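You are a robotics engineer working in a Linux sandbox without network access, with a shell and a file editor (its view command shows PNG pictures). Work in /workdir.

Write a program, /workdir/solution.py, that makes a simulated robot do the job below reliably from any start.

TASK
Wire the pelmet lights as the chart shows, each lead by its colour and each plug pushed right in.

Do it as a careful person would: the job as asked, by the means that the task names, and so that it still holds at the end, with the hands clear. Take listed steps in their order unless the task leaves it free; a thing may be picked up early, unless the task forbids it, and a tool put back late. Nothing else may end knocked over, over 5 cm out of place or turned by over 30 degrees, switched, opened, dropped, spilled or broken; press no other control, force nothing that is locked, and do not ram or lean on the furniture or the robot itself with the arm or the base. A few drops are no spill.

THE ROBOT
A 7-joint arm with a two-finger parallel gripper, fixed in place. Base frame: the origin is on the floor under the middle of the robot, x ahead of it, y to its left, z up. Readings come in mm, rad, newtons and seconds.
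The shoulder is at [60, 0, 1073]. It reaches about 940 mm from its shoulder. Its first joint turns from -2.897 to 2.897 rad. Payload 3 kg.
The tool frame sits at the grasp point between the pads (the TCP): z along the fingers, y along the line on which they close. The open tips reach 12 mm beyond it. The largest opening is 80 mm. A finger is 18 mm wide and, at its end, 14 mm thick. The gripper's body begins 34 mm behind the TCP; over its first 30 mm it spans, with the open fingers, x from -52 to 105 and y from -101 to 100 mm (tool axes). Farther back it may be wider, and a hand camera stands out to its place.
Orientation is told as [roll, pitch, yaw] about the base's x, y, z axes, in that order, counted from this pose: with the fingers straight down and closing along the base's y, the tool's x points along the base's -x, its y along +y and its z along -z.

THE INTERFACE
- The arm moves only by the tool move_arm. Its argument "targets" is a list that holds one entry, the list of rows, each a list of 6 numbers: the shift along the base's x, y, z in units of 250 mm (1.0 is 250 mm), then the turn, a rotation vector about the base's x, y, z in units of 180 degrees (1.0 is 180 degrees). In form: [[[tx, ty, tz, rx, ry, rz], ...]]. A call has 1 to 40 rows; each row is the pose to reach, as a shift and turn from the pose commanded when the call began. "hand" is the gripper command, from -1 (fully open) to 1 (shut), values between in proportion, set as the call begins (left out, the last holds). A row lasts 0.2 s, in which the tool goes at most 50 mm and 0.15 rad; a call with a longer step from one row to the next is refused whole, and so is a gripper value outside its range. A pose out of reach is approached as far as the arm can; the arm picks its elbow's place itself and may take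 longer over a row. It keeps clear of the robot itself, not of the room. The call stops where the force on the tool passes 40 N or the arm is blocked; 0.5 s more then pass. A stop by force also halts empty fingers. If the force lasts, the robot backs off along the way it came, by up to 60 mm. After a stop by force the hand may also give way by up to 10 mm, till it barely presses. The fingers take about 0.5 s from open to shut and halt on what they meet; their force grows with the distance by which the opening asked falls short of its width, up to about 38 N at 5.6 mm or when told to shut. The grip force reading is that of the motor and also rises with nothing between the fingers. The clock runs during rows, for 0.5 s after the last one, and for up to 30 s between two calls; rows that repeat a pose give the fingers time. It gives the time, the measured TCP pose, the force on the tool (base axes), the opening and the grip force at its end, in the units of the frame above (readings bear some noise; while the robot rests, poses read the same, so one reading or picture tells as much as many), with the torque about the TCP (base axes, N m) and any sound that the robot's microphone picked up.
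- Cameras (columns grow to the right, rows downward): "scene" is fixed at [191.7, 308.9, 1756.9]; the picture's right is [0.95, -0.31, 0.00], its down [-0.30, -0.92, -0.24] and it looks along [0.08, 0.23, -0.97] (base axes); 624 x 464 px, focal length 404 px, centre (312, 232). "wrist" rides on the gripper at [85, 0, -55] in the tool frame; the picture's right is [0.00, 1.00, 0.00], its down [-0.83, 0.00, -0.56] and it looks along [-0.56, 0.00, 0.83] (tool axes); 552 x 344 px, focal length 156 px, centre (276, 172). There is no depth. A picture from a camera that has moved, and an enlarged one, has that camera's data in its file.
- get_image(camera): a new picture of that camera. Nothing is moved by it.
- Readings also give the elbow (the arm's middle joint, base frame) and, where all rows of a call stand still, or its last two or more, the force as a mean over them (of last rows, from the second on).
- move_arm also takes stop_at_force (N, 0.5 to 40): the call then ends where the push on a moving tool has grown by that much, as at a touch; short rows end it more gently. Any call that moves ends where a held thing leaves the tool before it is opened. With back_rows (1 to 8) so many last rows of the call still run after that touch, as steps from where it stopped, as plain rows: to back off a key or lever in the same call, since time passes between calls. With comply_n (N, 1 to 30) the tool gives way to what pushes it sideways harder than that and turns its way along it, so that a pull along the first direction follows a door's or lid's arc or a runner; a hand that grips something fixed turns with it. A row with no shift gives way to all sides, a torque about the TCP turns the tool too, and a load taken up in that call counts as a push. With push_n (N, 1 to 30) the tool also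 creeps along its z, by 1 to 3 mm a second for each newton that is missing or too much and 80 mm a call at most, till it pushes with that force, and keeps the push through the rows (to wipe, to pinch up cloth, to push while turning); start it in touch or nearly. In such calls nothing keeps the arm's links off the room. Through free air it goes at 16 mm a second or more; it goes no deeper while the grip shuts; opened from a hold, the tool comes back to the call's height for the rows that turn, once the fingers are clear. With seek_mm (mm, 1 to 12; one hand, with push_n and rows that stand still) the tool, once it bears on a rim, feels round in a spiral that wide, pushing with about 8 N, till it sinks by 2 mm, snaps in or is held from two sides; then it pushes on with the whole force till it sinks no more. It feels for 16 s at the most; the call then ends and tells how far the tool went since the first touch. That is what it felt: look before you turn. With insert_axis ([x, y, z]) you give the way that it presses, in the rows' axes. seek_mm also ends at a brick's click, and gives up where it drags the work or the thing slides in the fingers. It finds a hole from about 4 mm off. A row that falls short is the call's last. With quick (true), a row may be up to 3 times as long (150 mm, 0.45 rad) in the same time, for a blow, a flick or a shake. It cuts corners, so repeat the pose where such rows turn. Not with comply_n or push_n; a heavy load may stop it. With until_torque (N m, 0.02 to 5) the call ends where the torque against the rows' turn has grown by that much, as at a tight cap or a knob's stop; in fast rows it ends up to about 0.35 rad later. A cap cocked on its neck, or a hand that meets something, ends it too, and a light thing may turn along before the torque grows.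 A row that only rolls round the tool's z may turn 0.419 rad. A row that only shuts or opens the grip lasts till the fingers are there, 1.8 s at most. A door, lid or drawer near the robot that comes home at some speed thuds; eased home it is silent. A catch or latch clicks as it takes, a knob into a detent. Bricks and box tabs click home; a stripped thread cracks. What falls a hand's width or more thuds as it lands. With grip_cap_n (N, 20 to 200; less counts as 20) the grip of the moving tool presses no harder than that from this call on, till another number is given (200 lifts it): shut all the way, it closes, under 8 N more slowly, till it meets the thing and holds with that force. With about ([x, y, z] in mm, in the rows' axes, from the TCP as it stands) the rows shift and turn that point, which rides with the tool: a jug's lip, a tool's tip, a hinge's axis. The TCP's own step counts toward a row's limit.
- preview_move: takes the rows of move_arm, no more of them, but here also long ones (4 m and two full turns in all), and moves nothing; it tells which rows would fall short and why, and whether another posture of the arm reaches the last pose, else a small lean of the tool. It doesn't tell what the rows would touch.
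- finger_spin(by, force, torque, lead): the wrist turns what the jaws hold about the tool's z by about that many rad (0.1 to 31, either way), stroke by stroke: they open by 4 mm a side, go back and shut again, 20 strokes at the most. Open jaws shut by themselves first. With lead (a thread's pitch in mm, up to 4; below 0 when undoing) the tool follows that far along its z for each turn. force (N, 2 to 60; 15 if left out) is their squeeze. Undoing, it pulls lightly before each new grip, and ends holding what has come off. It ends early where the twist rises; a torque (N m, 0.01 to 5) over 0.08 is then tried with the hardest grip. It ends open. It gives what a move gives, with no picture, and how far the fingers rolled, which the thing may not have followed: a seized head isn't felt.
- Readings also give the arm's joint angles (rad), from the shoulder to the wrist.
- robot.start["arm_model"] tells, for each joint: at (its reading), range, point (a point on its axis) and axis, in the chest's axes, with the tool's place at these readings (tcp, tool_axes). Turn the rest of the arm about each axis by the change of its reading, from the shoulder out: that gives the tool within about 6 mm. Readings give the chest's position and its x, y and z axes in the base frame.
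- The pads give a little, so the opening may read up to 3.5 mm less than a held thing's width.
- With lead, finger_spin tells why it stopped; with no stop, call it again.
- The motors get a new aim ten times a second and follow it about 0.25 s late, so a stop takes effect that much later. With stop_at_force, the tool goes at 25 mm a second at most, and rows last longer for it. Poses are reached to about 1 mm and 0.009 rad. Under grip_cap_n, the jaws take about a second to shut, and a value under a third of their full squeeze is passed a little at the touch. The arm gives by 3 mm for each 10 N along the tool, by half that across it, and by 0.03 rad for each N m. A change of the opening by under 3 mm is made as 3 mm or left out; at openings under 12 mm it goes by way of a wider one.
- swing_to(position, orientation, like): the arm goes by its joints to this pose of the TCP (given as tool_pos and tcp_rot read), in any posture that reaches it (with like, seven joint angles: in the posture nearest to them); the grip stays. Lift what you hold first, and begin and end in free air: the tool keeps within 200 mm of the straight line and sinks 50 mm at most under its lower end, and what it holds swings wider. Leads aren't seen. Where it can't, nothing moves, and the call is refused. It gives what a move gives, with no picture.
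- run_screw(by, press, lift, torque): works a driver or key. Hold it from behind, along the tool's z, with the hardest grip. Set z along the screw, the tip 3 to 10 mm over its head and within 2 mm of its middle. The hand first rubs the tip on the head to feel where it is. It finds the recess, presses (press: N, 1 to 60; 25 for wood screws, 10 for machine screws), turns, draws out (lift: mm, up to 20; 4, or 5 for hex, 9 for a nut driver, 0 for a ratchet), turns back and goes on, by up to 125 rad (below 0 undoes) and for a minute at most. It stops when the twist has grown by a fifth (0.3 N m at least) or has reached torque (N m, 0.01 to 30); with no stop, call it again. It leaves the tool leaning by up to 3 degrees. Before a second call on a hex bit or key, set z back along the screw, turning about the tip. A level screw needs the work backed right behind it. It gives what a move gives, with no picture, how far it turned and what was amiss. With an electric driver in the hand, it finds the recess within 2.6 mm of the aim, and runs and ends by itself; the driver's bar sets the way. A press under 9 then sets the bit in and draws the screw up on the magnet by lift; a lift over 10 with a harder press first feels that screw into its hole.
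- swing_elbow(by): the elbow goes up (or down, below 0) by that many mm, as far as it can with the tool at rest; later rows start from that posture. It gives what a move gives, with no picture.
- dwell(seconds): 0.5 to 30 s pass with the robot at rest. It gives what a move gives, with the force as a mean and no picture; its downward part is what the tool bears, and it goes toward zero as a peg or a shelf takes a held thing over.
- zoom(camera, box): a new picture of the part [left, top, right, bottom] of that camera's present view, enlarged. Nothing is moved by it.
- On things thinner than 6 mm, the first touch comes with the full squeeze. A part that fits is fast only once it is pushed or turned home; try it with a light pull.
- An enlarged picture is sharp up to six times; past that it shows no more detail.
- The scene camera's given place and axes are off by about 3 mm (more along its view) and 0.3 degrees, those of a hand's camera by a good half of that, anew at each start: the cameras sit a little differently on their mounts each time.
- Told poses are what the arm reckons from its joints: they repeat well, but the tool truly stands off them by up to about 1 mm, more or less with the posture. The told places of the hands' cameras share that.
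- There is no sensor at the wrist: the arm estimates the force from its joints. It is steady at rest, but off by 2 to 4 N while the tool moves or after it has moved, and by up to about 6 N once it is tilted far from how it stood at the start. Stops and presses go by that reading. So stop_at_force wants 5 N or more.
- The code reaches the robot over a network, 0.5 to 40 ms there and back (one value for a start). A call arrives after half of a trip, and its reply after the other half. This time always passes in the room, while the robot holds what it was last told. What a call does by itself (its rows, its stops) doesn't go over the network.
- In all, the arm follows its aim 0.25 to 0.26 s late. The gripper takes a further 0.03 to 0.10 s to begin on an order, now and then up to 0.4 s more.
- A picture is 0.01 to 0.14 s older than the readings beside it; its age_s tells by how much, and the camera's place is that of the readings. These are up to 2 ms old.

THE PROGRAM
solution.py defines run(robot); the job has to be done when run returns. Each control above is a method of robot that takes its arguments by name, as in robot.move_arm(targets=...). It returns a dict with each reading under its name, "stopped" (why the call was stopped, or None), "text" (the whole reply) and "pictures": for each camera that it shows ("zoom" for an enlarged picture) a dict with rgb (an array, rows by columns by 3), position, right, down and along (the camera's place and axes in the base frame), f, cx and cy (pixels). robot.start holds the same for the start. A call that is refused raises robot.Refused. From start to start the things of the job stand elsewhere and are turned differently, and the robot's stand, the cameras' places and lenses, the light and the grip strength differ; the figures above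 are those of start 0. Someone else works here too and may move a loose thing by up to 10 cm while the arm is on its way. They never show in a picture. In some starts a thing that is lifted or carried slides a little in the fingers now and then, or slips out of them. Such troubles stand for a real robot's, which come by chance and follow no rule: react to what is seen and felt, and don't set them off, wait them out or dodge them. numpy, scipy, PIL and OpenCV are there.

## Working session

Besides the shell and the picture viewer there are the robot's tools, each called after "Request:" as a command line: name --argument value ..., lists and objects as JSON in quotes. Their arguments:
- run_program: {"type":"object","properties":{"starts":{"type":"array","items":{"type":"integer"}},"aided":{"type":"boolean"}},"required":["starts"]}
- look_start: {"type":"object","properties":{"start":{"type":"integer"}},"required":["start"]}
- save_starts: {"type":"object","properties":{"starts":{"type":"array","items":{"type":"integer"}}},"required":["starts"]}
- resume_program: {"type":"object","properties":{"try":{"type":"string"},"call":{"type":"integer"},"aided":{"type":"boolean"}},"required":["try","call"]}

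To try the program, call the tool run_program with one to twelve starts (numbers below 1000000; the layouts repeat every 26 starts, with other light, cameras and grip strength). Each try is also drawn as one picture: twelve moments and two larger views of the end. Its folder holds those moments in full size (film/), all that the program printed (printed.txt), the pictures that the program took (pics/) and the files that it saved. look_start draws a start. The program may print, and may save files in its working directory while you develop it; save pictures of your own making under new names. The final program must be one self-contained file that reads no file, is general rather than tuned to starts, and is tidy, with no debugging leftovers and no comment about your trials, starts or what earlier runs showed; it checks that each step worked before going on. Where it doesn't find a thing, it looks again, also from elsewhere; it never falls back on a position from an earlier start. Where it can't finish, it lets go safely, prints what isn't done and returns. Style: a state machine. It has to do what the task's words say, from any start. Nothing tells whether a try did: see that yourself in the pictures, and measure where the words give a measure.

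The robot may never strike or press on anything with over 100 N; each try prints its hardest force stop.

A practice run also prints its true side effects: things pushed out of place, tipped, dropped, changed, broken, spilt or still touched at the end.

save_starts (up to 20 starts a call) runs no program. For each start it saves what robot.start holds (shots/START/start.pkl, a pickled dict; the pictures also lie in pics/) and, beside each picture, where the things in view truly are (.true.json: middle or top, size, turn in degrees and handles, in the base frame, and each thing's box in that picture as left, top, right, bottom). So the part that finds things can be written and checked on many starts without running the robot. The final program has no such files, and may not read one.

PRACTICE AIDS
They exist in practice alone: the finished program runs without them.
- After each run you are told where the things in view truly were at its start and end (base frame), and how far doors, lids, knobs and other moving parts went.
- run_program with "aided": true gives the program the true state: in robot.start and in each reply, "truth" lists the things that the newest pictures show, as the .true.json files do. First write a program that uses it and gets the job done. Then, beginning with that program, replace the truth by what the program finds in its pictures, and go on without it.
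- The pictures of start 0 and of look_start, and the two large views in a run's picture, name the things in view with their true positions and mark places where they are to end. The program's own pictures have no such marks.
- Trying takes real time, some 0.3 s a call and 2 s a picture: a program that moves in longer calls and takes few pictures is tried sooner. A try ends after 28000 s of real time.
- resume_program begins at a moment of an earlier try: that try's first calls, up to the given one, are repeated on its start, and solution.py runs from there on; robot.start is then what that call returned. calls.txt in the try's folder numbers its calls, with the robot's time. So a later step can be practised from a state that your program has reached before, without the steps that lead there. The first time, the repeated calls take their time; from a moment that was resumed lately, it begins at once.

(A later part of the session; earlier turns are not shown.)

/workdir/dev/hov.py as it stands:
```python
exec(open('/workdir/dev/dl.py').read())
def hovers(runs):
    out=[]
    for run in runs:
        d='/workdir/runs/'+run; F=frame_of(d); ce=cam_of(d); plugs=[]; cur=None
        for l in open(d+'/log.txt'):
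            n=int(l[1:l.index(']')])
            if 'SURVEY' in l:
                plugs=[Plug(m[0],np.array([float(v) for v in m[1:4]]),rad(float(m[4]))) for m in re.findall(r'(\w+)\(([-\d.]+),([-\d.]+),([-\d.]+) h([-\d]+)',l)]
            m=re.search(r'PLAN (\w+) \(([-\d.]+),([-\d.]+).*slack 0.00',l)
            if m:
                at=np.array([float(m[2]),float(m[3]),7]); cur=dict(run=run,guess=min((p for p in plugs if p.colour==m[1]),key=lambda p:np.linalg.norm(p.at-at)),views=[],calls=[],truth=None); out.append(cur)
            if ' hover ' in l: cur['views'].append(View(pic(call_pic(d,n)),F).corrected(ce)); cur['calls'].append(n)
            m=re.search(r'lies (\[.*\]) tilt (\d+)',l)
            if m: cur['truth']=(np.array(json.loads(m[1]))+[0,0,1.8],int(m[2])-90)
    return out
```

```bash
cd /workdir && cat src/p8_job.py dev/log.py
```

```text
# ------------------------------------------------------------------------------- the state machine

class Job:
    """Each state is a method that does one step and gives the next state."""

    MOST_SURVEYS, MOST_TROUBLES = 30, 14

    def __init__(self, robot):
        self.arm = Arm(robot)
        self.hands = Hands(self.arm)
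        self.plugs_in = self.arm.room.plugs_in
        self.chart = self.table = self.plan = None
        self.after_trouble = self.find_board
        self.arm_turns = iter((None, 0.8, 0.0, -0.8, -1.6))
        self.surveys = self.troubles = self.idle_surveys = self.shakes = 0
        self.attempts = dict.fromkeys(COLOURS, 0)
        self.presses = [0] * len(SOCKETS)
        self.pressed_home = set()
        self.tried = []

    def run(self):
        state = self.find_board
        while state:
            try:
                state = state()
            except (Trouble, self.arm.robot.Refused) as trouble:
                log("TROUBLE", trouble)
                self.troubles += 1
                state = self.recover if state != self.recover else self.finish

    def find_board(self):
        """Look with both cameras. If the board doesn't show plainly, turn the arm out of the way and look again."""
        arm = self.arm
        arm.frame = Frame()
        for turn in self.arm_turns:
            if turn is not None:
                bearing, heading = arm.kinematics.bearing(arm.pose.at), arm.pose.heading
                goal = arm.kinematics.bearing(np.array(arm.robot.start["tool_pos"])) + turn
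                aside = Pose(arm.kinematics.shoulder + 380 * towards(goal), heading + goal - bearing)
                arm.move(arm.pose.at_height(OVER_ALL), aside.at_height(OVER_ALL))
            for camera in ("scene", "wrist"):
                frame, score = find_board(arm.look(camera=camera))
                if score > 1.8:
                    arm.frame = frame
                    return self.read_chart
        return self.finish

    def read_chart(self):
        arm, self.after_trouble = self.arm, self.read_chart
        for x in (None, 0, -250, 250):
            if x is not None and not arm.visit(aloft(np.array([x, -190]), 480)):
                continue
            for camera in ("scene", "wrist"):
                self.chart = read_chart(arm.look(CHART_SHEET[::100, ::124].reshape(-1, 3), camera))
                if self.chart:
                    return self.measure_sockets
        return self.find_board

    def measure_sockets(self):
        arm, views, self.after_trouble = self.arm, [], self.measure_sockets
        for shift in (0 * X, 30 * X + 15 * Z):
            for x, y, z, turn, lean in SOCKET_VIEWS:
                if arm.visit(Pose(shift + [x, y, z], FACING + rad(turn), rad(lean)), height=140):
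                    views.append(arm.look())
            found = locate_sockets(views) if views else None
            if found:
                board, arm.camera_errors["wrist"] = found
                arm.frame = arm.frame.moved(board[:3], board[3])
                log("FRAME", str([float(v) for v in (*arm.frame.origin, arm.frame.yaw)]))
                log("CAM", str(arm.camera_errors["wrist"].tolist()))
                log(self.chart)
                return self.survey
        return self.find_board

    def survey(self):
        """Look at the whole table, from other places if the last survey showed nothing to do."""
        arm, views, self.after_trouble = self.arm, [], self.survey
        self.surveys += 1
        places = ((200, 0, -200), (165, 35, -165), (185, -35, -185))[self.idle_surveys % 3]
        for x in places if arm.pose.at[0] > 0 else places[::-1]:
            arm.travel(Pose(np.array([x, -122, 290.0]), FACING, rad(-15)))
            views.append(arm.look(np.r_[grid([x - 260, x + 260], [-335], [0]), grid([x], [10], [60])]))
        self.table = Survey(views, self.chart, self.plugs_in)
        log("SURVEY", self.surveys, *[p for c in COLOURS for p in self.table.plugs[c]])
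        log("gaps", self.table.gaps)
        dump(self.table, self.surveys)
        if self.table.lead_on_hand() and self.shakes < 3:
            return self.shake_off
        self.shakes = 0
        self.plugs_in.clear()
        self.plugs_in.update(self.table.plugs_in)
        self.pressed_home &= {k for k in self.plugs_in if self.table.gaps[k] < RIGHT_IN}
        if not self.unfinished_sockets() or self.surveys >= self.MOST_SURVEYS:
            return self.finish
        return self.press_home if self.sockets_to_press() else self.choose

    def empty_sockets(self, colour):
        return [k for k, wanted in enumerate(self.chart) if wanted == colour and k not in self.plugs_in]

    def unfinished_sockets(self):
        return [k for k in range(len(SOCKETS)) if k not in self.pressed_home]

    def sockets_to_press(self):
        return [k for k in self.unfinished_sockets() if k in self.plugs_in and self.presses[k] < 3]

    def choose(self):
        """Finish a begun lead first. Else take one that lies on top, those nearest the board first."""
        table, planner, options = self.table, Planner(self.arm, self.table, self.tried), []
        unfinished = [colour for colour in COLOURS if self.empty_sockets(colour)]
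        for colour in unfinished:
            others, ends = [other for other in COLOURS if other != colour], []
            for plug, course in table.courses(colour):
                under = table.length_under(plug, set(others) & set(unfinished)) if plug else 0.0
                rank = under / 150 - 8 * len(table.seated(colour)) + 0.8 * self.attempts[colour]
                found = plug and planner.grip_to_plug_in(plug, 1.2 + 0.3 * self.attempts[colour])
                log("option", colour, plug, "under", under, "grip", found and found[0])
                ends.append((rank, plug, course, found))
            nearness = np.mean([course[0, 1] for _, _, course, _ in ends] or [0])
            urgent = nearness > -110 and not any(found for *_, found in ends)
            on_top = not self.attempts[colour] and not any(table.length_under(p, others) for p in table.plugs[colour])
            for rank, plug, course, found in ends:
                rank -= nearness / 200
                if found:
                    plan = partial(planner.plan_to_plug_in, found[1], self.empty_sockets(colour))
                    options.append((rank + 0.5 * found[0], plan))
                plan = partial(planner.plan_to_move, colour, plug, course, on_top)
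                options.append((rank + (-1 if urgent else 1.5) + course[0, 1] / 300 + (plug is None), plan))
        self.plan = next(filter(None, (plan() for _, plan in sorted(options, key=lambda option: option[0]))), None)
        if self.plan:
            g = self.plan.grip
            log("PLAN", g.colour, g.pose, "slack", g.slack, "twist", np.degrees(g.twist), g.reverse, "to", self.plan.socket)
            self.idle_surveys = 0
            return self.take
        log("nothing to do")
        self.idle_surveys += 1
        self.tried.clear()
        return self.survey if self.idle_surveys < 4 else self.finish

    def take(self):
        self.tried.append(self.plan.grip.pose)
        self.attempts[self.plan.grip.colour] += 1
        self.hands.take(self.plan.grip)
        return self.carry

    def carry(self):
        self.hands.carry(self.plan)
        return self.let_go if self.plan.socket is None else self.plug_in

    def plug_in(self):
        colour, k = self.plan.grip.colour, self.plan.socket
        if self.hands.plug_in(k):
            self.pressed_home.add(k)
        self.plugs_in[k] = seated_plug(k, colour)
        self.attempts[colour] = 0
        self.tried.clear()
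        return self.let_go

    def press_home(self):
        k = self.sockets_to_press()[0]
        log("PRESS", k)
        self.presses[k] += 1
        if self.hands.press_home(k, self.table.gaps[k]):
            self.pressed_home.add(k)
        return self.let_go

    def let_go(self):
        self.hands.let_go()
        return self.survey

    def shake_off(self):
        self.shakes += 1
        log("SHAKE")
        self.hands.shake_off()
        return self.survey

    def recover(self):
        """Put down what the hand holds, let go, and get back into free air."""
        arm = self.arm
        if self.after_trouble != self.find_board:
            if arm.opening == 0 and arm.reading["opening"] > 0.8 and arm.pose.at[2] > 25:
                with suppress(Trouble):
                    self.hands.put_down()
            with suppress(Trouble):
                self.hands.let_go()
            self.hands.withdraw()
        return self.after_trouble if self.troubles < self.MOST_TROUBLES else self.finish

    def finish(self):
        if self.table is None:
            print("Not done: no lead is wired, as the board, its chart or the table could not be made out.")
            return None
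        for k in self.unfinished_sockets():
            fault = "is not pushed right into" if k in self.plugs_in else "is missing from"
            print(f"Not done: the {self.chart[k]} plug {fault} socket {SOCKET_NAMES[k]}.")
        if not self.unfinished_sockets():
            print("All leads are wired as the chart shows, and each plug is right in.")
        return None


def run(robot):
    Job(Counted(robot)).run()


LINES = [0]


def log(*a):
    LINES[0] += 1
    if LINES[0] > 3000: raise SystemExit("dev cap")
    def f(v):
        if isinstance(v, Plug): return f"{v.colour}({v.at[0]:.1f},{v.at[1]:.1f},{v.at[2]:.1f} h{np.degrees(wrap(v.heading)):.0f} p{np.degrees(v.pitch):.1f})"
        if isinstance(v, Pose): return f"({v.at[0]:.1f},{v.at[1]:.1f},{v.at[2]:.1f} h{np.degrees(wrap(v.heading)):.0f} l{np.degrees(v.lean):.0f} r{np.degrees(v.roll):.0f})"
        if isinstance(v, np.ndarray): return str(np.round(v, 1).tolist())
        if isinstance(v, (float, np.floating)): return f"{v:.2f}"
        return str(v)
    with open("log.txt", "a") as o: o.write(f"[{CALLS[0]}] " + " ".join(f(v) for v in a) + "\n")


CALLS = [0]


class Counted:
    def __init__(s, r): s.r = r; s.start = r.start; s.Refused = r.Refused
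    def __getattr__(s, n):
        def call(**k):
            CALLS[0] += 1
            import time
            CALLS.append(time.time()) if len(CALLS) == 1 else None
            if CALLS[0] > 1000 or time.time() - CALLS[1] > 9000: raise SystemExit("dev cap")
            out = s.last = getattr(s.r, n)(**k)
            with open("joints.txt","a") as o: o.write(f"{CALLS[0]} {n} real {time.time()-CALLS[1]:.0f} cpu {time.process_time():.0f} sim {out.get('time')} {out.get('joint angles')}\n")
            m = [l for l in out["text"].split("\n") if "heard" in l]
            st = out.get("stopped") or ""
            if "out of reach" in out["text"]: log("   <", [l[:150] for l in out["text"].split("\n") if "out of reach" in l or "joint angles" in l])
            if m or (st and "as much as was asked" not in st and "it sank" not in st): log("   <", st[:70], m, out.get("force"))
            return out
        return call


PAINT={"black":(255,0,255),"red":(0,0,255),"blue":(255,128,0),"yellow":(0,255,255)}
def draw_survey(S,traces=True):
    base=np.zeros(MAP.shape,np.uint8)
    nearest=np.argmin([np.abs(MAP[...,0]-v.at[0]) for v in S.views],0)
    for n,v in enumerate(S.views): base[nearest==n]=np.clip(v.sample(v.rgb,MAP)*1.5,0,255)[nearest==n]
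    o=base[:,:,::-1].copy()
    for k,c in PAINT.items():
        if k in S.maps: o[S.maps[k]]=(np.array(c)*0.6)
    P=lambda p:tuple(int(round(t)) for t in (p[:2]-MAP_CORNER[:2]))
    for c in COLOURS:
        for k,p in enumerate(S.plugs[c]):
            cv2.arrowedLine(o,P(p.point(-14)),P(p.point(30)),(255,255,255),1,tipLength=0.2)
        ends=S.plugs[c]+[p for p in S.plugs_in.values() if p.colour==c]
        if traces and ends:
            t=S.trace(ends[0])
            for q in t: cv2.circle(o,P(q),1,(0,255,0),-1)
    return o[::-1].copy()

def dump(S,n):
    import pickle
    cv2.imwrite(f"s{n:02d}.png",draw_survey(S))


def truth(arm,axes):
    m=arm.measured
    for t in arm.robot.last.get('truth',[]):
        if t['name'].endswith(' plug') and np.linalg.norm(arm.frame.from_base(t['centre'])-m.at)<25:
            log("   truth",(arm.frame.from_base(t['centre'])-m.at)@axes,"tilt",t['tilt'])


def truth_near(arm,plug):
    for t in arm.robot.last.get('truth',[]):
        if t['name']==plug.colour+' plug' and np.linalg.norm(arm.frame.from_base(t['centre'])-plug.at)<20:
            log("   lies",arm.frame.from_base(t['centre']),"tilt",t['tilt'])
```

```bash
cd /workdir && cat src/p3_view.py src/p5_table.py
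```

```text
# ----------------------------------------------------------------------------------------- pictures

class View:
    """A picture with its camera, told in a frame."""

    def __init__(self, picture, frame):
        self.rgb = np.ascontiguousarray(picture["rgb"])
        self.at = frame.from_base(picture["position"])
        self.axes = np.array([picture["right"], picture["down"], picture["along"]]) @ frame.axes
        self.focal, self.centre = picture["f"], np.array([picture["cx"], picture["cy"]]) - 0.5

    def corrected(self, error):
        """The same picture, its camera shifted and turned in its own axes by the six numbers."""
        view = copy(self)
        view.at = self.at + error[:3] @ self.axes
        view.axes = Rotation.from_rotvec(error[3:]).as_matrix() @ self.axes
        return view

    def told_in(self, origin, axes):
        """The same picture, told in a frame with this origin and these axes."""
        view = copy(self)
        view.at, view.axes = (self.at - origin) @ axes, self.axes @ axes
        return view

    def project(self, points):
        local = (points - self.at) @ self.axes.T
        return self.centre + self.focal * local[..., :2] / np.maximum(local[..., 2:], 1e-3)

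    def rays(self, pixels):
        flat = (np.asarray(pixels, float) - self.centre) / self.focal
        return unit(flat @ self.axes[:2] + self.axes[2])

    def on_plane(self, pixels, axis, level):
        """Where the pixels' rays meet the plane on which coordinate `axis` is `level`."""
        rays = self.rays(pixels)
        return self.at + rays * ((level - self.at[axis]) / rays[..., axis])[..., None]

    def sample(self, image, points):
        """The image's values at the points (rows by columns by 3); 0 outside the picture."""
        pixels = np.clip(self.project(points), -9, 9999).astype(np.float32)
        return cv2.remap(image, pixels[..., 0], pixels[..., 1], cv2.INTER_LINEAR)

    def box_around(self, points):
        """The part of the picture that holds the points, in the picture's shape, for enlarging."""
        size = np.array(self.rgb.shape[1::-1], float)
        pixels = np.clip(self.project(points) + 0.5, 0, size)
        low, high = pixels.min(0), pixels.max(0)
        half = size / 2 * np.clip(((high - low) / size).max(), 1 / 6, 1)
        middle = np.clip((low + high) / 2, half, size - half)
        return [float(v) for v in np.r_[middle - half, middle + half]]


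def hue_saturation_value(rgb, blur=0.6):
    """Hue in degrees, saturation from 0 to 1, value from 0 to 255."""
    return cv2.split(cv2.cvtColor(cv2.GaussianBlur(rgb.astype(np.float32), (0, 0), blur), cv2.COLOR_RGB2HSV))


def plane(corner, across, down, width, height, step):
    """A sheet of points (rows by columns by 3), to see a flat thing square on."""
    a, d = np.meshgrid(np.arange(0, width, step), np.arange(0, height, step))
    return corner + a[..., None] * across + d[..., None] * down


# ------------------------------------------------------------------------------ plugs in pictures

def blurred(image, sigma):
    return cv2.GaussianBlur(image.astype(np.float32), (0, 0), sigma)


def disc(radius):
    return cv2.getStructuringElement(cv2.MORPH_ELLIPSE, (2 * radius + 1, 2 * radius + 1))


def widened(mask, radius):
    return cv2.dilate(mask.astype(np.uint8), disc(radius)) > 0


def mean_around(image, where, sigma):
    """The image's local mean over the pixels `where`."""
    return ((blurred(image * where, sigma) + 1e-3 * (image * where).sum() / (where.sum() + 1))
            / (blurred(where, sigma) + 1e-3))


def lead_masks(rgb):
    """Where each lead's colour shows, where the green table does, and where a pin may glint."""
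    hue, saturation, value = hue_saturation_value(rgb)
    chroma = saturation * value
    tinted = (saturation > 0.45) & (value > 28) & (chroma > 0.42 * cv2.dilate(chroma, disc(2)))
    masks = {"red": tinted & ((hue < 24) | (hue > 335)), "blue": tinted & (hue > 192) & (hue < 250),
             "yellow": tinted & (hue > 36) & (hue < 68)}
    coloured = masks["red"] | masks["blue"] | masks["yellow"]
    red, green, blue = cv2.split(blurred(rgb, 0.6))
    greenness = green - (red + blue) / 2
    masks["table"] = (hue > 85) & (hue < 185) & (greenness > 0.12 * green + 2)
    light, tint = (image / (mean_around(image, masks["table"], 9) + 1) for image in (green, greenness))
    masks["black"] = ~widened(coloured, 2) & (tint + 0.5 * light < 0.8) & (light < 1.3)
    masks["pin"] = ~coloured & (light > 1.3) & (greenness < 0.12 * green)
    return masks


@dataclass(frozen=True, eq=False)
class Plug:
    """A plug: the middle of its body, where its pin points, and how far the pin is raised."""
    colour: str
    at: np.ndarray
    heading: float
    pitch: float = 0.0

    def point(self, along):
        return self.at + along * (np.cos(self.pitch) * towards(self.heading) + np.sin(self.pitch) * Z)

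    def surroundings(self, reach):
        return self.at + grid([-reach, reach], [-reach, reach], [-reach / 2, reach / 2])


ROUNDING = 3.0


def body_edges():
    """Points on the edges of the plug's body, less its rounding; each edge's direction and its corner."""
    half = np.array([SHOULDER, PLUG_HALF_WIDTH, PLUG_HALF_WIDTH]) - ROUNDING
    rows = []
    for axis, count in ((0, 8), (1, 4), (2, 4)):
        direction = np.eye(3)[axis]
        for corner in np.insert(grid([-1, 1], [-1, 1]), axis, 0, axis=1):
            rows += [(half * (corner + t * direction), direction, corner) for t in np.linspace(-1, 1, count)]
    return np.array(rows).transpose(1, 0, 2)


BODY_EDGES = body_edges()


def outline_match(view, mask, poses, margin):
    """For each pose (x, y, z, heading, pitch), the share of the body's outline that bounds the mask."""
    points, directions, corners = BODY_EDGES
    axes = Rotation.from_euler("ZY", poses[:, 3:] * [1, -1]).as_matrix()
    rays = unit(points - (view.at - poses[:, None, :3]) @ axes)
    normals = np.cross(rays, directions)
    weights = np.linalg.norm(normals, axis=2)
    normals *= (np.sign((normals * corners).sum(2)) / (weights + 1e-6))[..., None]
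    weights *= (normals * corners).min(2) > -0.02
    inside, outside = (view.sample(image, poses[:, None, :3] + (points + r * normals) @ axes.transpose(0, 2, 1))
                       for image, r in ((mask, ROUNDING - margin), (1 - mask, ROUNDING + margin)))
    return (weights * inside * outside).sum(1) / weights.sum(1)


def fit_plug(sights, guess, spread):
    """The plug near the guess whose outline fits the (view, mask) pairs best, and how well (up to 1).

    `spread` holds the first steps of the search: along the plug, across it, up, turning and pitching.
    """
    pose = np.r_[guess.at, guess.heading, guess.pitch]
    steps = grid(*[[0, -s, s] if s else [0] for s in spread])
    steps[:, :3] = Frame(yaw=guess.heading).to_base(steps[:, :3])
    for scale, margin in ((1, 2.4), (0.5, 1.6), (0.25, 1.0), (0.1, 0.6)):
        soft = [(view, blurred(mask, 0.5 * margin * view.focal / np.linalg.norm(view.at - guess.at)))
                for view, mask in sights]
        for _ in range(6):
            poses = pose + scale * steps
            scores = np.mean([outline_match(view, mask, poses, margin) for view, mask in soft], 0)
            pose = poses[scores.argmax()]
            if scores.argmax() == 0:
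                break
    match = min(outline_match(view, mask.astype(np.float32), pose[None], 1.8)[0] for view, mask in sights)
    return Plug(guess.colour, pose[:3], *pose[3:]), match


def lying_plug(sights, guess):
    """The plug near the guess that fits the (view, mask) pairs best, and how well.

    One view can't tell height from pitch, and two tell the height only roughly. So the plug is taken to
    rest with its lower end on the table or on a cable, unless that fits plainly worse.
    """
    def resting(plug, pitch, spread):
        view, height = sights[-1][0], PLUG_HALF_WIDTH + 11.5 * abs(pitch)
        height += CABLE_WIDTH * (len(sights) > 1 and plug.at[2] > height + CABLE_WIDTH)
        return fit_plug(sights, replace(plug, at=view.on_plane(view.project(plug.at), 2, height), pitch=pitch), spread)

    if len(sights) == 1:
        fits = [resting(guess, -dip, (3, 3, 0, rad(6), 0)) for dip in rad([0, 10, 20, 30, 40])]
        return max(fits, key=lambda fit: fit[1] + 0.03 * fit[0].pitch)
    free, match = fit_plug(sights, guess, (2, 1, 2, rad(3), rad(4)))
    fit = resting(free, free.pitch * (abs(free.pitch) > rad(4.5)), (2, 1, 0, rad(3), 0))
    return fit if fit[1] > match - 0.15 else (free, match)


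def right_way_round(plug, view, masks):
    """The plug with its pin ahead and its cable behind, and how plainly these show (up to 3)."""
    def share(name, end, first, last, wide):
        cuts = np.array([end.point(along) + np.linspace(-wide, wide, 9)[:, None] * towards(end.heading + FACING)
                         for along in np.linspace(first, last, 8)])
        return view.sample(masks[name].astype(np.float32), cuts).max(1).mean()

    ends = [plug, replace(plug, heading=plug.heading + np.pi, pitch=-plug.pitch)]
    signs = [share("pin", end, 16, 24, 2) + share(end.colour, end, -19, -28, 5) + share(end.colour, end, -28, -38, 10)
             for end in ends]
    return ends[np.argmax(signs)], abs(signs[0] - signs[1])


# ------------------------------------------------------------------------------ the table from above

MAP_CORNER = np.array([-470.0, -350.0, 3.0])
MAP = plane(MAP_CORNER, X, Y, 920, 362, 1.0)
RIGHT_IN = 2.2  # the widest gap at which a plug counts as pushed right in


def distance_to(mask):
    return cv2.distanceTransform((~mask).astype(np.uint8), cv2.DIST_L2, 5)


def on_map(image, points):
    """The values of a map (1 mm to a pixel) at the points; 0 outside it."""
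    cells = np.round(points[..., :2] - MAP_CORNER[:2]).astype(int)
    within = np.all((cells >= 0) & (cells < image.shape[::-1]), -1)
    return image[cells[..., 1] * within, cells[..., 0] * within] * within


def patches(at, heading, along, across):
    """For each place and heading, a patch of points (places by points by 3)."""
    offsets = grid(along, across)
    return (at[:, None] + offsets[:, :1] * towards(heading)[:, None]
            + offsets[:, 1:] * towards(heading + FACING)[:, None])


def body_templates():
    """For each heading: a filter that answers to a plug's body, but less to a wider heap."""
    offsets = plane(-18 * (X + Y), X, Y, 37, 37, 1.0)
    for heading in rad(np.arange(0, 180, 15)):
        along, across = np.abs(offsets @ towards(heading)), np.abs(offsets @ towards(heading + FACING))
        body, beside = (along < 12) & (across < 6), (along < 12) & (across > 11) & (across < 14)
        yield heading, (body / body.sum() - 0.3 * beside / beside.sum()).astype(np.float32)


def seated_plug(k, colour):
    return Plug(colour, SOCKETS[k] - (SHOULDER + 1) * Y, FACING)


class Survey:
    """The table as the views from above show it: the plugs in the sockets, a map of each lead, and its
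    loose plugs."""

    def __init__(self, views, chart, plugs_in):
        self.views, self.masks = views, [lead_masks(view.rgb) for view in views]
        self.gaps = {k: self._gap(k, colour, k in plugs_in) for k, colour in enumerate(chart)}
        self.plugs_in = {k: seated_plug(k, chart[k]) for k, gap in self.gaps.items() if gap is not None}
        layers = self.layers = [self._layers(view, masks) for view, masks in zip(views, self.masks)]
        nearest = np.argmin([np.abs(MAP[..., 0] - view.at[0]) for view in views], 0)
        self.maps = {name: np.choose(nearest, [layer[name] for layer in layers]) for name in layers[0]}
        self.table = self._table_top()
        self.maps = {name: layer & self.table for name, layer in self.maps.items()}
        self.edge_distance = cv2.distanceTransform(np.pad(self.table, ((1, 0), (1, 1))).astype(np.uint8),
                                                   cv2.DIST_L2, 5)[1:, 1:-1]
        self.traces = {}
        self.plugs = {colour: self._find_plugs(colour) for colour in COLOURS}

    def _gap(self, k, colour, was_in):
        """How far a plug of that colour stands out from the socket's face; None if there is none in it."""
        n = self.nearest_view(SOCKETS[k])
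        view, top = self.views[n], plane(SOCKETS[k] + [-6, -2, PLUG_HALF_WIDTH], X, -Y, 12.1, 26, 0.25)
        white = view.rgb.min(2).astype(np.float32)
        face = np.percentile(view.sample(white, plane(SOCKETS[k] - [16, 0, 12], X, Z, 32, 30, 1)), 80)
        gap = 0.25 * ((view.sample(white, top) < 0.6 * face).mean(1) > 0.75).argmax()
        body = view.sample(self.masks[n][colour].astype(np.float32), top[56:, 8:-8]).mean()
        return gap if (was_in and gap < RIGHT_IN) or (body > 0.8 and gap < 10) else None

    def lead_on_hand(self):
        """Whether a lead went along with the hand: it then shows in one view far from where it does in the next."""
        strays = [a[colour] & self.table & b["seen"] & (distance_to(b[colour]) > 60) for colour in COLOURS
                  for pair in zip(self.layers, self.layers[1:]) for a, b in (pair, pair[::-1])]
        log("strays", max(stray.sum() for stray in strays))
        return max(stray.sum() for stray in strays) > 300

    @staticmethod
    def _layers(view, masks):
        layers = {name: view.sample(mask.astype(np.float32), MAP) > 0.5 for name, mask in masks.items()}
        layers["seen"] = ~widened(view.sample(np.ones(view.rgb.shape[:2], np.float32), MAP) < 0.5, 25)
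        others = widened(layers["red"] | layers["blue"] | layers["yellow"] | layers["pin"], 3)
        green = view.sample(blurred(view.rgb[..., 1], 0.5), MAP)
        light = np.minimum(green / (mean_around(green, layers["table"] & ~others, 12) + 1), 1)
        light[others] = 0
        thin = light < 0.76 * cv2.morphologyEx(light, cv2.MORPH_CLOSE, disc(5))
        layers["black"] |= thin & ~others
        chroma = np.ptp(view.sample(view.rgb.astype(np.float32), MAP), axis=2)
        layers["vivid"] = np.any([layers[colour] & (chroma > 0.72 * cv2.dilate(chroma * layers[colour], disc(7)))
                                  for colour in COLOURS[1:]], 0)
        return layers

    def _table_top(self):
        green = cv2.morphologyEx(self.maps["table"].astype(np.uint8), cv2.MORPH_OPEN, disc(6))
        if not green.any():
            raise Trouble("the table does not show")
        top = cv2.fillConvexPoly(np.zeros_like(green), cv2.convexHull(cv2.findNonZero(green)), 1)
        return cv2.erode(top, disc(2)) > 0

    def nearest_view(self, point):
        return int(np.argmin([abs(view.at[0] - point[0]) for view in self.views]))

    def outline(self, plug, margin):
        """The part of the map that the plug covers, as the nearest view sees it."""
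        body = Frame(plug.at, plug.heading).to_base(grid(*[[-h, h] for h in (SHOULDER, 7, 7)]))
        view = self.views[self.nearest_view(plug.at)]
        corners = view.on_plane(view.project(np.vstack([body, plug.point(PIN_TIP), plug.point(RELIEF_END)])), 2, 3)
        hull = cv2.convexHull(np.round(corners - MAP_CORNER)[:, :2].astype(np.int32))
        return widened(cv2.fillConvexPoly(np.zeros(MAP.shape[:2], np.uint8), hull, 1), margin)

    def _find_plugs(self, colour):
        seated = self.seated(colour)
        mask = self.maps[colour].copy()
        for plug in seated:
            mask &= ~self.outline(plug, 5)
        headings, filters = zip(*body_templates())
        answers = np.array([cv2.filter2D(mask.astype(np.float32), -1, f) for f in filters])
        best, found = answers.max(0), []
        for _ in range(5):
            cell = np.unravel_index(best.argmax(), best.shape)
            if best[cell] < 0.6:
                break
            guess = Plug(colour, MAP[cell] + 4 * Z, headings[answers[:, cell[0], cell[1]].argmax()])
            n = self.nearest_view(guess.at)
            plug, match = fit_plug([(self.views[n], self.masks[n][colour])], guess, (2, 2, 0, rad(8), 0))
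            best[self.outline(guess, 4)] = 0
            if match > 0.45 and all(np.linalg.norm(plug.at - other.at) > 12 for _, other in found):
                plug, sure = right_way_round(plug, self.views[n], self.masks[n])
                found.append((match + 0.1 * sure, plug))
        return [plug for _, plug in sorted(found, key=lambda f: -f[0])][:2 - len(seated)]

    def others(self, colour):
        return np.any([self.maps[c] for c in COLOURS if c != colour], 0)

    def trace(self, plug, step=6.0, beams=150):
        """The cable's course from the plug on: places and headings, `step` apart, as far as it shows."""
        if plug in self.traces:
            return self.traces[plug]
        own = np.clip(1.5 * blurred(self.maps[plug.colour], 1.2), 0, 1)
        worth = np.maximum(2 * own - 1, np.where(widened(self.others(plug.colour), 4) | ~self.table, -0.15, -1))
        worth = np.pad(worth[:-1], ((0, 1), (0, 0))) + 0.15
        view = self.views[self.nearest_view(plug.at)]
        start = view.on_plane(view.project(plug.point(RELIEF_END)), 2, 3)
        turns = rad(np.array([0, -6, 6, -13, 13, -22, 22, -33, 33]))
        paths, scores, best = np.array([[[*start, plug.heading + np.pi]]]), np.zeros(1), (0.0, None)
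        for _ in range(int(CABLE_LENGTH / step)):
            headings = paths[:, -1, 3:] + turns
            ahead = paths[:, -1, None, :3] + step * towards(headings)
            gain = sum(on_map(worth, ahead - back * towards(headings)) - 0.15 for back in (0, step / 2)) / 2
            totals = (scores[:, None] + gain - 2.5 * turns ** 2).ravel()
            ends = np.c_[ahead.reshape(-1, 3), headings.ravel()]
            order = np.argsort(-totals)
            _, distinct = np.unique(np.round(ends[order] / [2, 2, 1, 0.2]), axis=0, return_index=True)
            keep = order[np.sort(distinct)[:beams]]
            paths, scores = np.concatenate([paths[keep // len(turns)], ends[keep, None]], 1), totals[keep]
            if scores[0] > best[0] or best[1] is None:
                best = scores[0], paths[0]
        return self.traces.setdefault(plug, best[1])

    def seated(self, colour):
        return [plug for plug in self.plugs_in.values() if plug.colour == colour]

    def courses(self, colour):
        """The lead's course from each loose end on, as far as it lies on the table.

        Gives the end's plug (None if it is hidden) and rows of a place, the heading away from that
        plug, and the distance from it along the lead.
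        """
        def measured(path, unseen=0.0):
            course = np.c_[path, unseen - RELIEF_END + 6.0 * np.arange(len(path))]
            return course[course[:, 4] < LEAD_LENGTH - 170]

        plugs, seated = self.plugs[colour], self.seated(colour)
        courses = [(plug, measured(self.trace(plug))) for plug in plugs]
        if len(plugs) + len(seated) < 2 and self.maps[colour].any():
            middle = MAP[np.unravel_index((self.maps[colour] * self.edge_distance).argmax(), MAP.shape[:2])]
            starts = plugs + seated or [Plug(colour, middle - RELIEF_END * towards(a), a) for a in np.arange(0, 6, 0.5)]
            path = max((self.trace(start) for start in starts), key=len)[::-1] + [0, 0, 0, np.pi]
            course = measured(path, np.clip(CABLE_LENGTH - 6.0 * len(path), 0, 150))
            courses.append((None, course[:max(len(path) - 25, 0)] if seated else course))
        return [(plug, course) for plug, course in courses if len(course) > 1]

    def length_under(self, plug, others):
        """How much of the lead has to slide out from under the other leads if this plug is lifted.

        A coloured cable pales where another crosses over it; the black one lies under where the other doesn't.
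        """
        path = self.trace(plug)
        cuts = patches(path[:, :3], path[:, 3], np.arange(-5, 1), np.arange(-4, 5)).reshape(-1, 9, 3)
        hidden = ~on_map(self.maps[plug.colour] & (self.maps["vivid"] | (plug.colour == "black")), cuts).any(1)
        lengths = [0.0]
        for other in others:
            if plug.colour == "black":
                covered = on_map(self.maps[other] & self.maps["vivid"], cuts[:, 3:6]).all(1)
            else:
                covered = on_map(widened(self.maps[other], 8 if other == "black" else 1), cuts[:, 4])
            lengths += list(LEAD_LENGTH - np.flatnonzero(hidden & covered))
        return max(lengths)
```

```bash
cd /workdir && cat dev/ops.py dev/sm.sh dev/rg.sh dev/ed.py dev/mkx.py dev/dl.py; python3 dev/ops.py 027 | head -150
```

```text
import re,sys,glob
for pre in sys.argv[1:]:
  for d in sorted(glob.glob(f'/workdir/runs/{pre}_start*')):
    ops=[]
    for l in open(d+'/log.txt'):
        n=l[1:l.index(']')]
        m=re.search(r'PLAN (\w+) .*slack ([\d.]+) twist ([-\d.]+) \w+ to (\w+)',l)
        if m: ops.append({'black':'K','red':'R','blue':'B','yellow':'Y'}[m[1]]+(m[4] if m[4]!='None' else '>p' if float(m[2])==0 else f'>{float(m[2]):.0f}'))
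        elif 'PRESS' in l: ops.append('press'+l.split()[-1])
        elif 'TROUBLE' in l and ops: ops[-1]+='!'+('seen' if 'seen' in l else 'reach' if 'reach' in l else 'snag' if 'asked' in l else 'FORCE' if 'limit' in l else l.split('TROUBLE')[1].strip()[:22].replace(' ','_'))+'@'+n
        elif 'SHAKE' in l and ops: ops[-1]+='~hook@'+n
        elif 'thud' in l and ops: ops[-1]+='~thud@'+n
        elif 'pop' in l and ops: ops[-1]+='~POP@'+n
        elif 'nothing' in l: ops.append('IDLE@'+n)
    print(d.split('/')[-1],' '.join(ops))
#!/bin/bash
for d in runs/$1_start*; do echo "== $d surveys $(grep -c SURVEY $d/log.txt)"; grep -E "TROUBLE|SHAKE|PRESS|nothing|came out|   < " $d/log.txt | grep -v "as was ask \['heard: snap'\]" | cut -c1-${2:-150}; grep gaps $d/log.txt | tail -1 | sed 's/np.float64//g; s/[()]//g'; done
#!/bin/bash
# usage: rg.sh run_start from to [width]
grep -vE "option|FRAME|CAM|\['blue|SURVEY|strays|gaps|lies|truth" /workdir/runs/$1/log.txt | awk -F'[][]' -v a=$2 -v b=$3 '$2>=a && $2<=b' | sed -E 's/the force on the tool //; s/\(the readings.*\); the commanded.*//' | cut -c1-${4:-130}
def sub(f,a,b,cnt=1):
    f='/workdir/src/'+f if not f.startswith('/') else f
    s=open(f).read(); assert a in s,(f,a); open(f,'w').write(s.replace(a,b,cnt))
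def between(f,a,b,new):
    f='/workdir/src/'+f
    s=open(f).read(); i=s.index(a); j=s.index(b,i) if b else len(s); open(f,'w').write(s[:i]+new+s[j:])
# usage: mkx.py run_start exp.py  -> builds solution.py for a resumed experiment
exec(open('/workdir/dev/dl.py').read())
d='/workdir/runs/'+sys.argv[1]
j=json.load(open(d+'/pics/000_wrist.json'))
i=int(d.split('start')[-1])
S=pickle.load(open(f'/workdir/shots/{i}/start.pkl','rb'))
P={k:(np.array(v).tolist() if k!='rgb' else None) for k,v in S['pictures']['wrist'].items()}
P2={k:(np.array(v).tolist() if k!='rgb' else None) for k,v in S['pictures']['scene'].items()}
st={k:S[k] for k in ('arm_model','chest position','tool_pos','tcp_rot','opening')}
F=frame_of(d)
head=f'''
ST={json.loads(json.dumps(st,default=lambda a:np.array(a).tolist()))!r}
PW={P!r}
PS={P2!r}
def resumed(robot):
    r=Counted(robot); now=robot.start
    pw={{k:np.array(v) for k,v in PW.items()}}; pw['rgb']=np.zeros((344,552,3),np.uint8)
    ps={{k:np.array(v) for k,v in PS.items()}}; ps['rgb']=np.zeros((464,624,3),np.uint8)
    r.start=dict(ST,pictures={{'wrist':pw,'scene':ps}})
    job=Job(r); a=job.arm
    a.frame=Frame({F.origin.tolist()},{F.yaw}); a.camera_errors['wrist']=np.array({cam_of(d).tolist()})
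    a.reading=r.dwell(seconds=0.5); a.settle(); a.opening=0 if a.reading['opening']<16 else a.reading['opening']
    job.chart=['blue','black','black','red','blue','yellow','red','yellow']
    return job
def P_(*a):
    log(*a); print(open('log.txt').read().splitlines()[-1])
def tr(a,label=''):
    a.robot.zoom(camera='wrist',box=[200,100,350,200]); m=a.measured
    axes=m.axes@Pose(0,0.0,LEAN).axes.T
    for t in a.robot.last.get('truth',[]):
        if t['name'].endswith(' plug') and np.linalg.norm(a.frame.from_base(t['centre'])-m.at)<40:
            P_(label,'hand',m,'plug',a.frame.from_base(t['centre']),'inhand',(a.frame.from_base(t['centre'])-m.at)@axes,'tilt',t['tilt'],t.get('foot_top_z'),'F',np.array(a.reading['force'])@a.frame.axes,'T',np.array(a.reading['torque'])@a.frame.axes*1000)
'''
open('/workdir/dev/_x.py','w').write(head+open(sys.argv[2]).read())
os.system('/workdir/build.sh dev/log.py dev/_x.py')
import sys,json,glob,pickle,time,re,os
sys.path.insert(0,'/workdir/dev')
from mont import mont
exec(''.join(open(f).read() for f in sorted(glob.glob('/workdir/src/p[0-9]*.py'))))
def pic(f):
    j=json.load(open(f.replace('.png','.json')))
    c={k:(np.array(v) if isinstance(v,list) else v) for k,v in j.items()}
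    c['rgb']=cv2.imread(f)[:,:,::-1].copy()
    return c
def frame_of(d):
    m=re.search(r'FRAME (\[.*\])',open(d+('/log.txt' if os.path.exists(d+'/log.txt') else '/printed.txt')).read()); v=json.loads(m.group(1)); return Frame(v[:3],v[3])
def pics(d): return sorted(glob.glob(d+'/pics/*.png'))
class Fake:
    def __init__(s,i): s.start=pickle.load(open(f'/workdir/shots/{i}/start.pkl','rb'))
def fake_arm(i):
    a=Arm(Fake(i)); b=json.load(open('/workdir/dev/trueboards.json'))[str(i)]; a.frame=Frame([b[0],b[1],740],rad(b[2])); return a
def cam_of(d):
    m=re.search(r'CAM (\[.*\])',open(d+('/log.txt' if os.path.exists(d+'/log.txt') else '/printed.txt')).read()); return np.array(json.loads(m.group(1)))
PAINT={'black':(255,0,255),'red':(0,0,255),'blue':(255,128,0),'yellow':(0,255,255),'metal':(255,255,255)}
def paint(masks,base):
    o=(base[:,:,::-1]*0.7).astype(np.uint8).copy()
    for k,c in PAINT.items():
        if k in masks: o[masks[k]>0.5]=c
    return o
def draw_survey(S,traces=True):
    base=np.zeros(MAP.shape,np.uint8)
    nearest=np.argmin([np.abs(MAP[...,0]-v.at[0]) for v in S.views],0)
    for n,v in enumerate(S.views): base[nearest==n]=np.clip(v.sample(v.rgb,MAP)*1.5,0,255)[nearest==n]
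    o=base[:,:,::-1].copy()
    for k,c in PAINT.items():
        if k in S.maps: o[S.maps[k]]=(np.array(c)*0.6)
    P=lambda p:tuple(int(round(t)) for t in (p[:2]-MAP_CORNER[:2]))
    for c in COLOURS:
        for k,p in enumerate(S.plugs[c]):
            cv2.arrowedLine(o,P(p.point(-14)),P(p.point(30)),(255,255,255),1,tipLength=0.2)
        ends=S.plugs[c]+[p for p in S.plugs_in.values() if p.colour==c]
        if traces and ends:
            t=S.trace(ends[0])
            for q in t: cv2.circle(o,P(q),1,(0,255,0),-1)
    return o[::-1].copy()

def log(*a): pass
def call_pic(d,n):
    "picture taken by call n"
    fs=pics(d)[2:]; calls=[int(l.split()[0]) for l in open(d+'/joints.txt') if l.split()[1] in('zoom','get_image')]
    return fs[calls.index(n)]
def draw_plug(im,view,plug,col=(0,255,0)):
    R=Rotation.from_euler('ZY',[plug.heading,-plug.pitch]).as_matrix()
    P=grid([-12,12],[-5,5],[-5,5]); sph=unit(np.random.RandomState(0).randn(60,3))*2
    px=view.project(plug.at+(P[:,None]+sph).reshape(-1,3)@R.T)
    cv2.polylines(im,[cv2.convexHull(np.round(px).astype(np.int32))],True,col,1)
027_start10 K1 K>42 K2 B0 B4 R6 R3 Y>66 Y7 Y>p Y5 press5
027_start11 Y7 Y5 K>p!snag@95!FORCE@102!FORCE@107!the_arm_fell_short@112~POP@116~thud@117 Y7 Y5 R6 R3 K>156~hook@278 B0 B4 K1 K2
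027_start16 Y7 Y>138!FORCE@69 Y5 R6 R3 K>42 K1 K2 B>p B0 B>42 B4
027_start17 K1 K2 Y7 Y>42 Y5 B0 B>54 B4 R>30!snag@270 R>168~hook@310 R>54 R6!seen@356 R6!seen@371 R>126~thud@409~hook@410 R6 R>120!FORCE@468 R>42 R3!seen@509 R3
027_start2 Y7 Y5 K>54 B0 B>60 B4 R6 R3 K1 K>42 K2
027_start21 Y7 Y5 K>42 R>p R>p R6 R3 K>66 K1!seen@261 K1 K>117!seen@312 K>123!seen@328 K>84 K2 B0 B>p~thud@445 B4
027_start22 K1 K>252!FORCE@65~hook@77~thud@86~hook@87 press1 K>174!FORCE@126 K2!seen@143 K2 press2 B4 B0 Y>138 R6!seen@300 Y7 Y5 R6!seen@377 R6!reach@392 R>p R6 R3
027_start6 K>66 Y7 Y>60 Y5 K1 K>126~hook@197~thud@198 K2 B0 B4 R>42 R6 R3
```

```bash
cd /workdir && cat dev/t_h3.py dev/svn.py dev/pp.py; for r in "027_start17 340 375" "027_start17 495 512" "027_start21 250 332" "027_start22 130 146" "027_start22 285 302" "027_start22 365 395"; do echo "== $r"; set -- $r; awk -F'[][]' -v a=$2 -v b=$3 '$2>=a && $2<=b' runs/$1/log.txt | grep -E "PLAN|hover|lies|TROUBLE|cable off" | cut -c1-140; done
```

```text
exec(open('/workdir/dev/hov.py').read())
H=hovers([a for a in sys.argv[1:] if a!='v'])
E=[]
for h in H:
    g=h['guess']; M=[lead_masks(v.rgb) for v in h['views']]; S=[(v,m[g.colour]) for v,m in zip(h['views'],M)]
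    if h['truth'] is None: continue
    T,tp=h['truth']; p,m=lying_plug(S[:1],g)
    e=lambda p:(p.at-T)@Frame(yaw=p.heading).axes
    t,sure=right_way_round(p,S[0][0],M[0])
    s=f"{h['run'][9:]:>2} {h['calls'][0]} {g.colour:6} true z{T[2]:.0f} p{tp:3d} | 1st {np.round(e(p),0)} p{np.degrees(p.pitch):.0f} m{m:.2f} {'FLIP' if t is not p else ''} {sure:.1f}"
    bad=t is not p or m<0.7
    if len(S)>1:
        q,m=lying_plug(S,p)
        s+=f" | 2nd {np.round(e(q),1)} p{np.degrees(q.pitch):.0f} m{m:.2f}"
        if m>0.5: E.append(np.r_[e(q),np.degrees(q.pitch)-tp])
        bad|=m<0.7 or np.abs(e(q)).max()>2.2 or abs(np.degrees(q.pitch)-tp)>5
    if bad or 'v' in sys.argv: print(s)
E=np.array(E); print(len(E),E.mean(0).round(1),E.std(0).round(1),np.abs(E).max(0).round(1))
# svn.py cols run:call ...  -> the surveys' middle/nearest raw maps (plain) that end at the given calls
exec(open('/workdir/dev/dl.py').read())
ims=[]
for a in sys.argv[2:]:
    run,cs=a.split(':'); d='/workdir/runs/'+run; F=frame_of(d); ce=cam_of(d)
    zs=[int(l.split()[0]) for l in open(d+'/joints.txt') if l.split()[1]=='zoom']
    for c in cs.split(','):
        i=zs.index(int(c)); V=[View(pic(call_pic(d,z)),F).corrected(ce) for z in zs[i-2:i+1]]
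        M=plane(np.array([-470.,-350,3]),X,Y,920,470,1.4)
        nearest=np.argmin([np.abs(M[...,0]-v.at[0]) for v in V],0); o=np.zeros(M.shape,np.uint8)
        for n,v in enumerate(V): o[nearest==n]=np.clip(v.sample(v.rgb,M)*1.5,0,255)[nearest==n]
        o=o[::-1,:,::-1].copy(); cv2.putText(o,run[9:]+' '+c,(5,20),0,0.6,(255,0,255),2); ims.append(o)
cols=int(sys.argv[1]); ims+=[ims[0]*0]*(-len(ims)%cols)
cv2.imwrite('/workdir/dev/m0.png',np.vstack([np.hstack(ims[r:r+cols]) for r in range(0,len(ims),cols)]))
exec(open('/workdir/dev/dl.py').read())
fs=[];lb=[]
sc=float(sys.argv[1]); cols=int(sys.argv[2])
for a in sys.argv[3:]:
    d,cs=a.split(':')
    for c in cs.split(','):
        fs.append(call_pic('/workdir/runs/'+d,int(c))); lb.append(d[-2:]+' '+c)
mont(fs,'/workdir/dev/m0.png',cols,sc,labels=lb)
== 027_start17 340 375
[351] PLAN red (-232.6,-159.1,13.6 h-180 l25 r0) slack 0.00 twist 0.00 False to 6
[354] hover red(-229.6,-156.8,9.0 h-178 p-10.0) 0.52 0.00
[354]    lies [-236.2, -160.2, 25.2] tilt 47
[356] hover red(-237.9,-160.9,12.5 h179 p-27.6) 0.44 0.00
[356]    lies [-236.2, -160.2, 25.2] tilt 47
[356] TROUBLE the red plug is not where it was seen
[366] PLAN red (-233.0,-159.3,13.6 h180 l25 r0) slack 0.00 twist 0.00 False to 6
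[369] hover red(-228.8,-156.4,7.0 h-179 p0.0) 0.57 0.00
[371] hover red(-217.3,-157.8,7.0 h-175 p0.0) 0.33 0.00
[371] TROUBLE the red plug is not where it was seen
== 027_start17 495 512
[504] PLAN red (-185.5,-198.8,13.6 h133 l25 r0) slack 0.00 twist 12.00 False to 3
[507] hover red(-193.8,-191.5,11.0 h136 p-20.0) 0.60 0.00
[509] hover red(-204.6,-181.4,-5.6 h120 p-9.2) 0.34 0.50
[509] TROUBLE the red plug is not where it was seen
== 027_start21 250 332
[256] PLAN black (265.0,-208.0,13.6 h-38 l25 r0) slack 0.00 twist 33.00 False to 1
[259] hover black(269.5,-211.4,7.0 h-69 p0.0) 0.56 2.86
[259]    lies [269.3, -212.3, 5.3] tilt 88
[261] hover black(257.0,-190.6,8.4 h-47 p-7.2) 0.29 0.76
[261] TROUBLE the black plug is not where it was seen
[271] PLAN black (264.6,-207.9,13.6 h-35 l25 r0) slack 0.00 twist 33.00 False to 1
[274] hover black(266.7,-209.2,9.0 h-63 p-10.0) 0.60 2.20
[274]    lies [269.3, -212.3, 5.3] tilt 88
[276] hover black(269.3,-211.4,7.0 h-71 p0.0) 0.52 3.00
[276]    lies [269.3, -212.3, 5.3] tilt 88
[306] PLAN black (96.3,-249.6,12.0 h12 l0 r0) slack 117.00 twist 0.00 False to None
[312] TROUBLE the black lead is not where it was seen
[322] PLAN black (84.0,-220.1,12.0 h19 l0 r0) slack 123.00 twist 0.00 False to None
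[328] TROUBLE the black lead is not where it was seen
== 027_start22 130 146
[138] PLAN black (242.9,-151.0,13.6 h-14 l25 r0) slack 0.00 twist 24.00 False to 2
[141] hover black(247.8,-152.6,7.0 h-40 p0.0) 0.64 1.89
[141]    lies [246.4, -150.9, 6.0] tilt 92
[143] hover black(247.7,-152.6,7.0 h-39 p0.0) 0.29 0.29
[143]    lies [246.4, -150.9, 6.0] tilt 92
[143] TROUBLE the black plug is not where it was seen
== 027_start22 285 302
[297] PLAN red (-2.4,-150.0,13.6 h123 l25 r0) slack 0.00 twist 0.00 False to 6
[300] hover red(-2.5,-146.5,11.0 h109 p-20.0) 0.62 0.96
[300]    lies [-5.4, -141.2, 9.0] tilt 75
[300] TROUBLE the red plug is not where it was seen
== 027_start22 365 395
[374] PLAN red (-4.2,-150.0,13.6 h104 l25 r0) slack 0.00 twist -24.00 False to 6
[377] hover red(-4.4,-143.8,9.0 h106 p-10.0) 0.68 1.92
[377]    lies [-6.1, -141.9, 10.0] tilt 73
[377] TROUBLE the red plug is not where it was seen
[388] PLAN red (26.1,-163.5,13.6 h-70 l25 r0) slack 0.00 twist -33.00 False to 6
[392] hover red(26.4,-170.0,9.0 h-29 p-10.0) 0.94 1.91
[392]    lies [25.1, -167.3, 9.0] tilt 76
[392] TROUBLE the red plug lies out of reach
```

```bash
cd /workdir && python3 dev/pp.py 0.62 4 027_start17:354,356,507,509 027_start21:259,261,310,312 027_start22:141,143,300,377
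```

```text
(no output)
```

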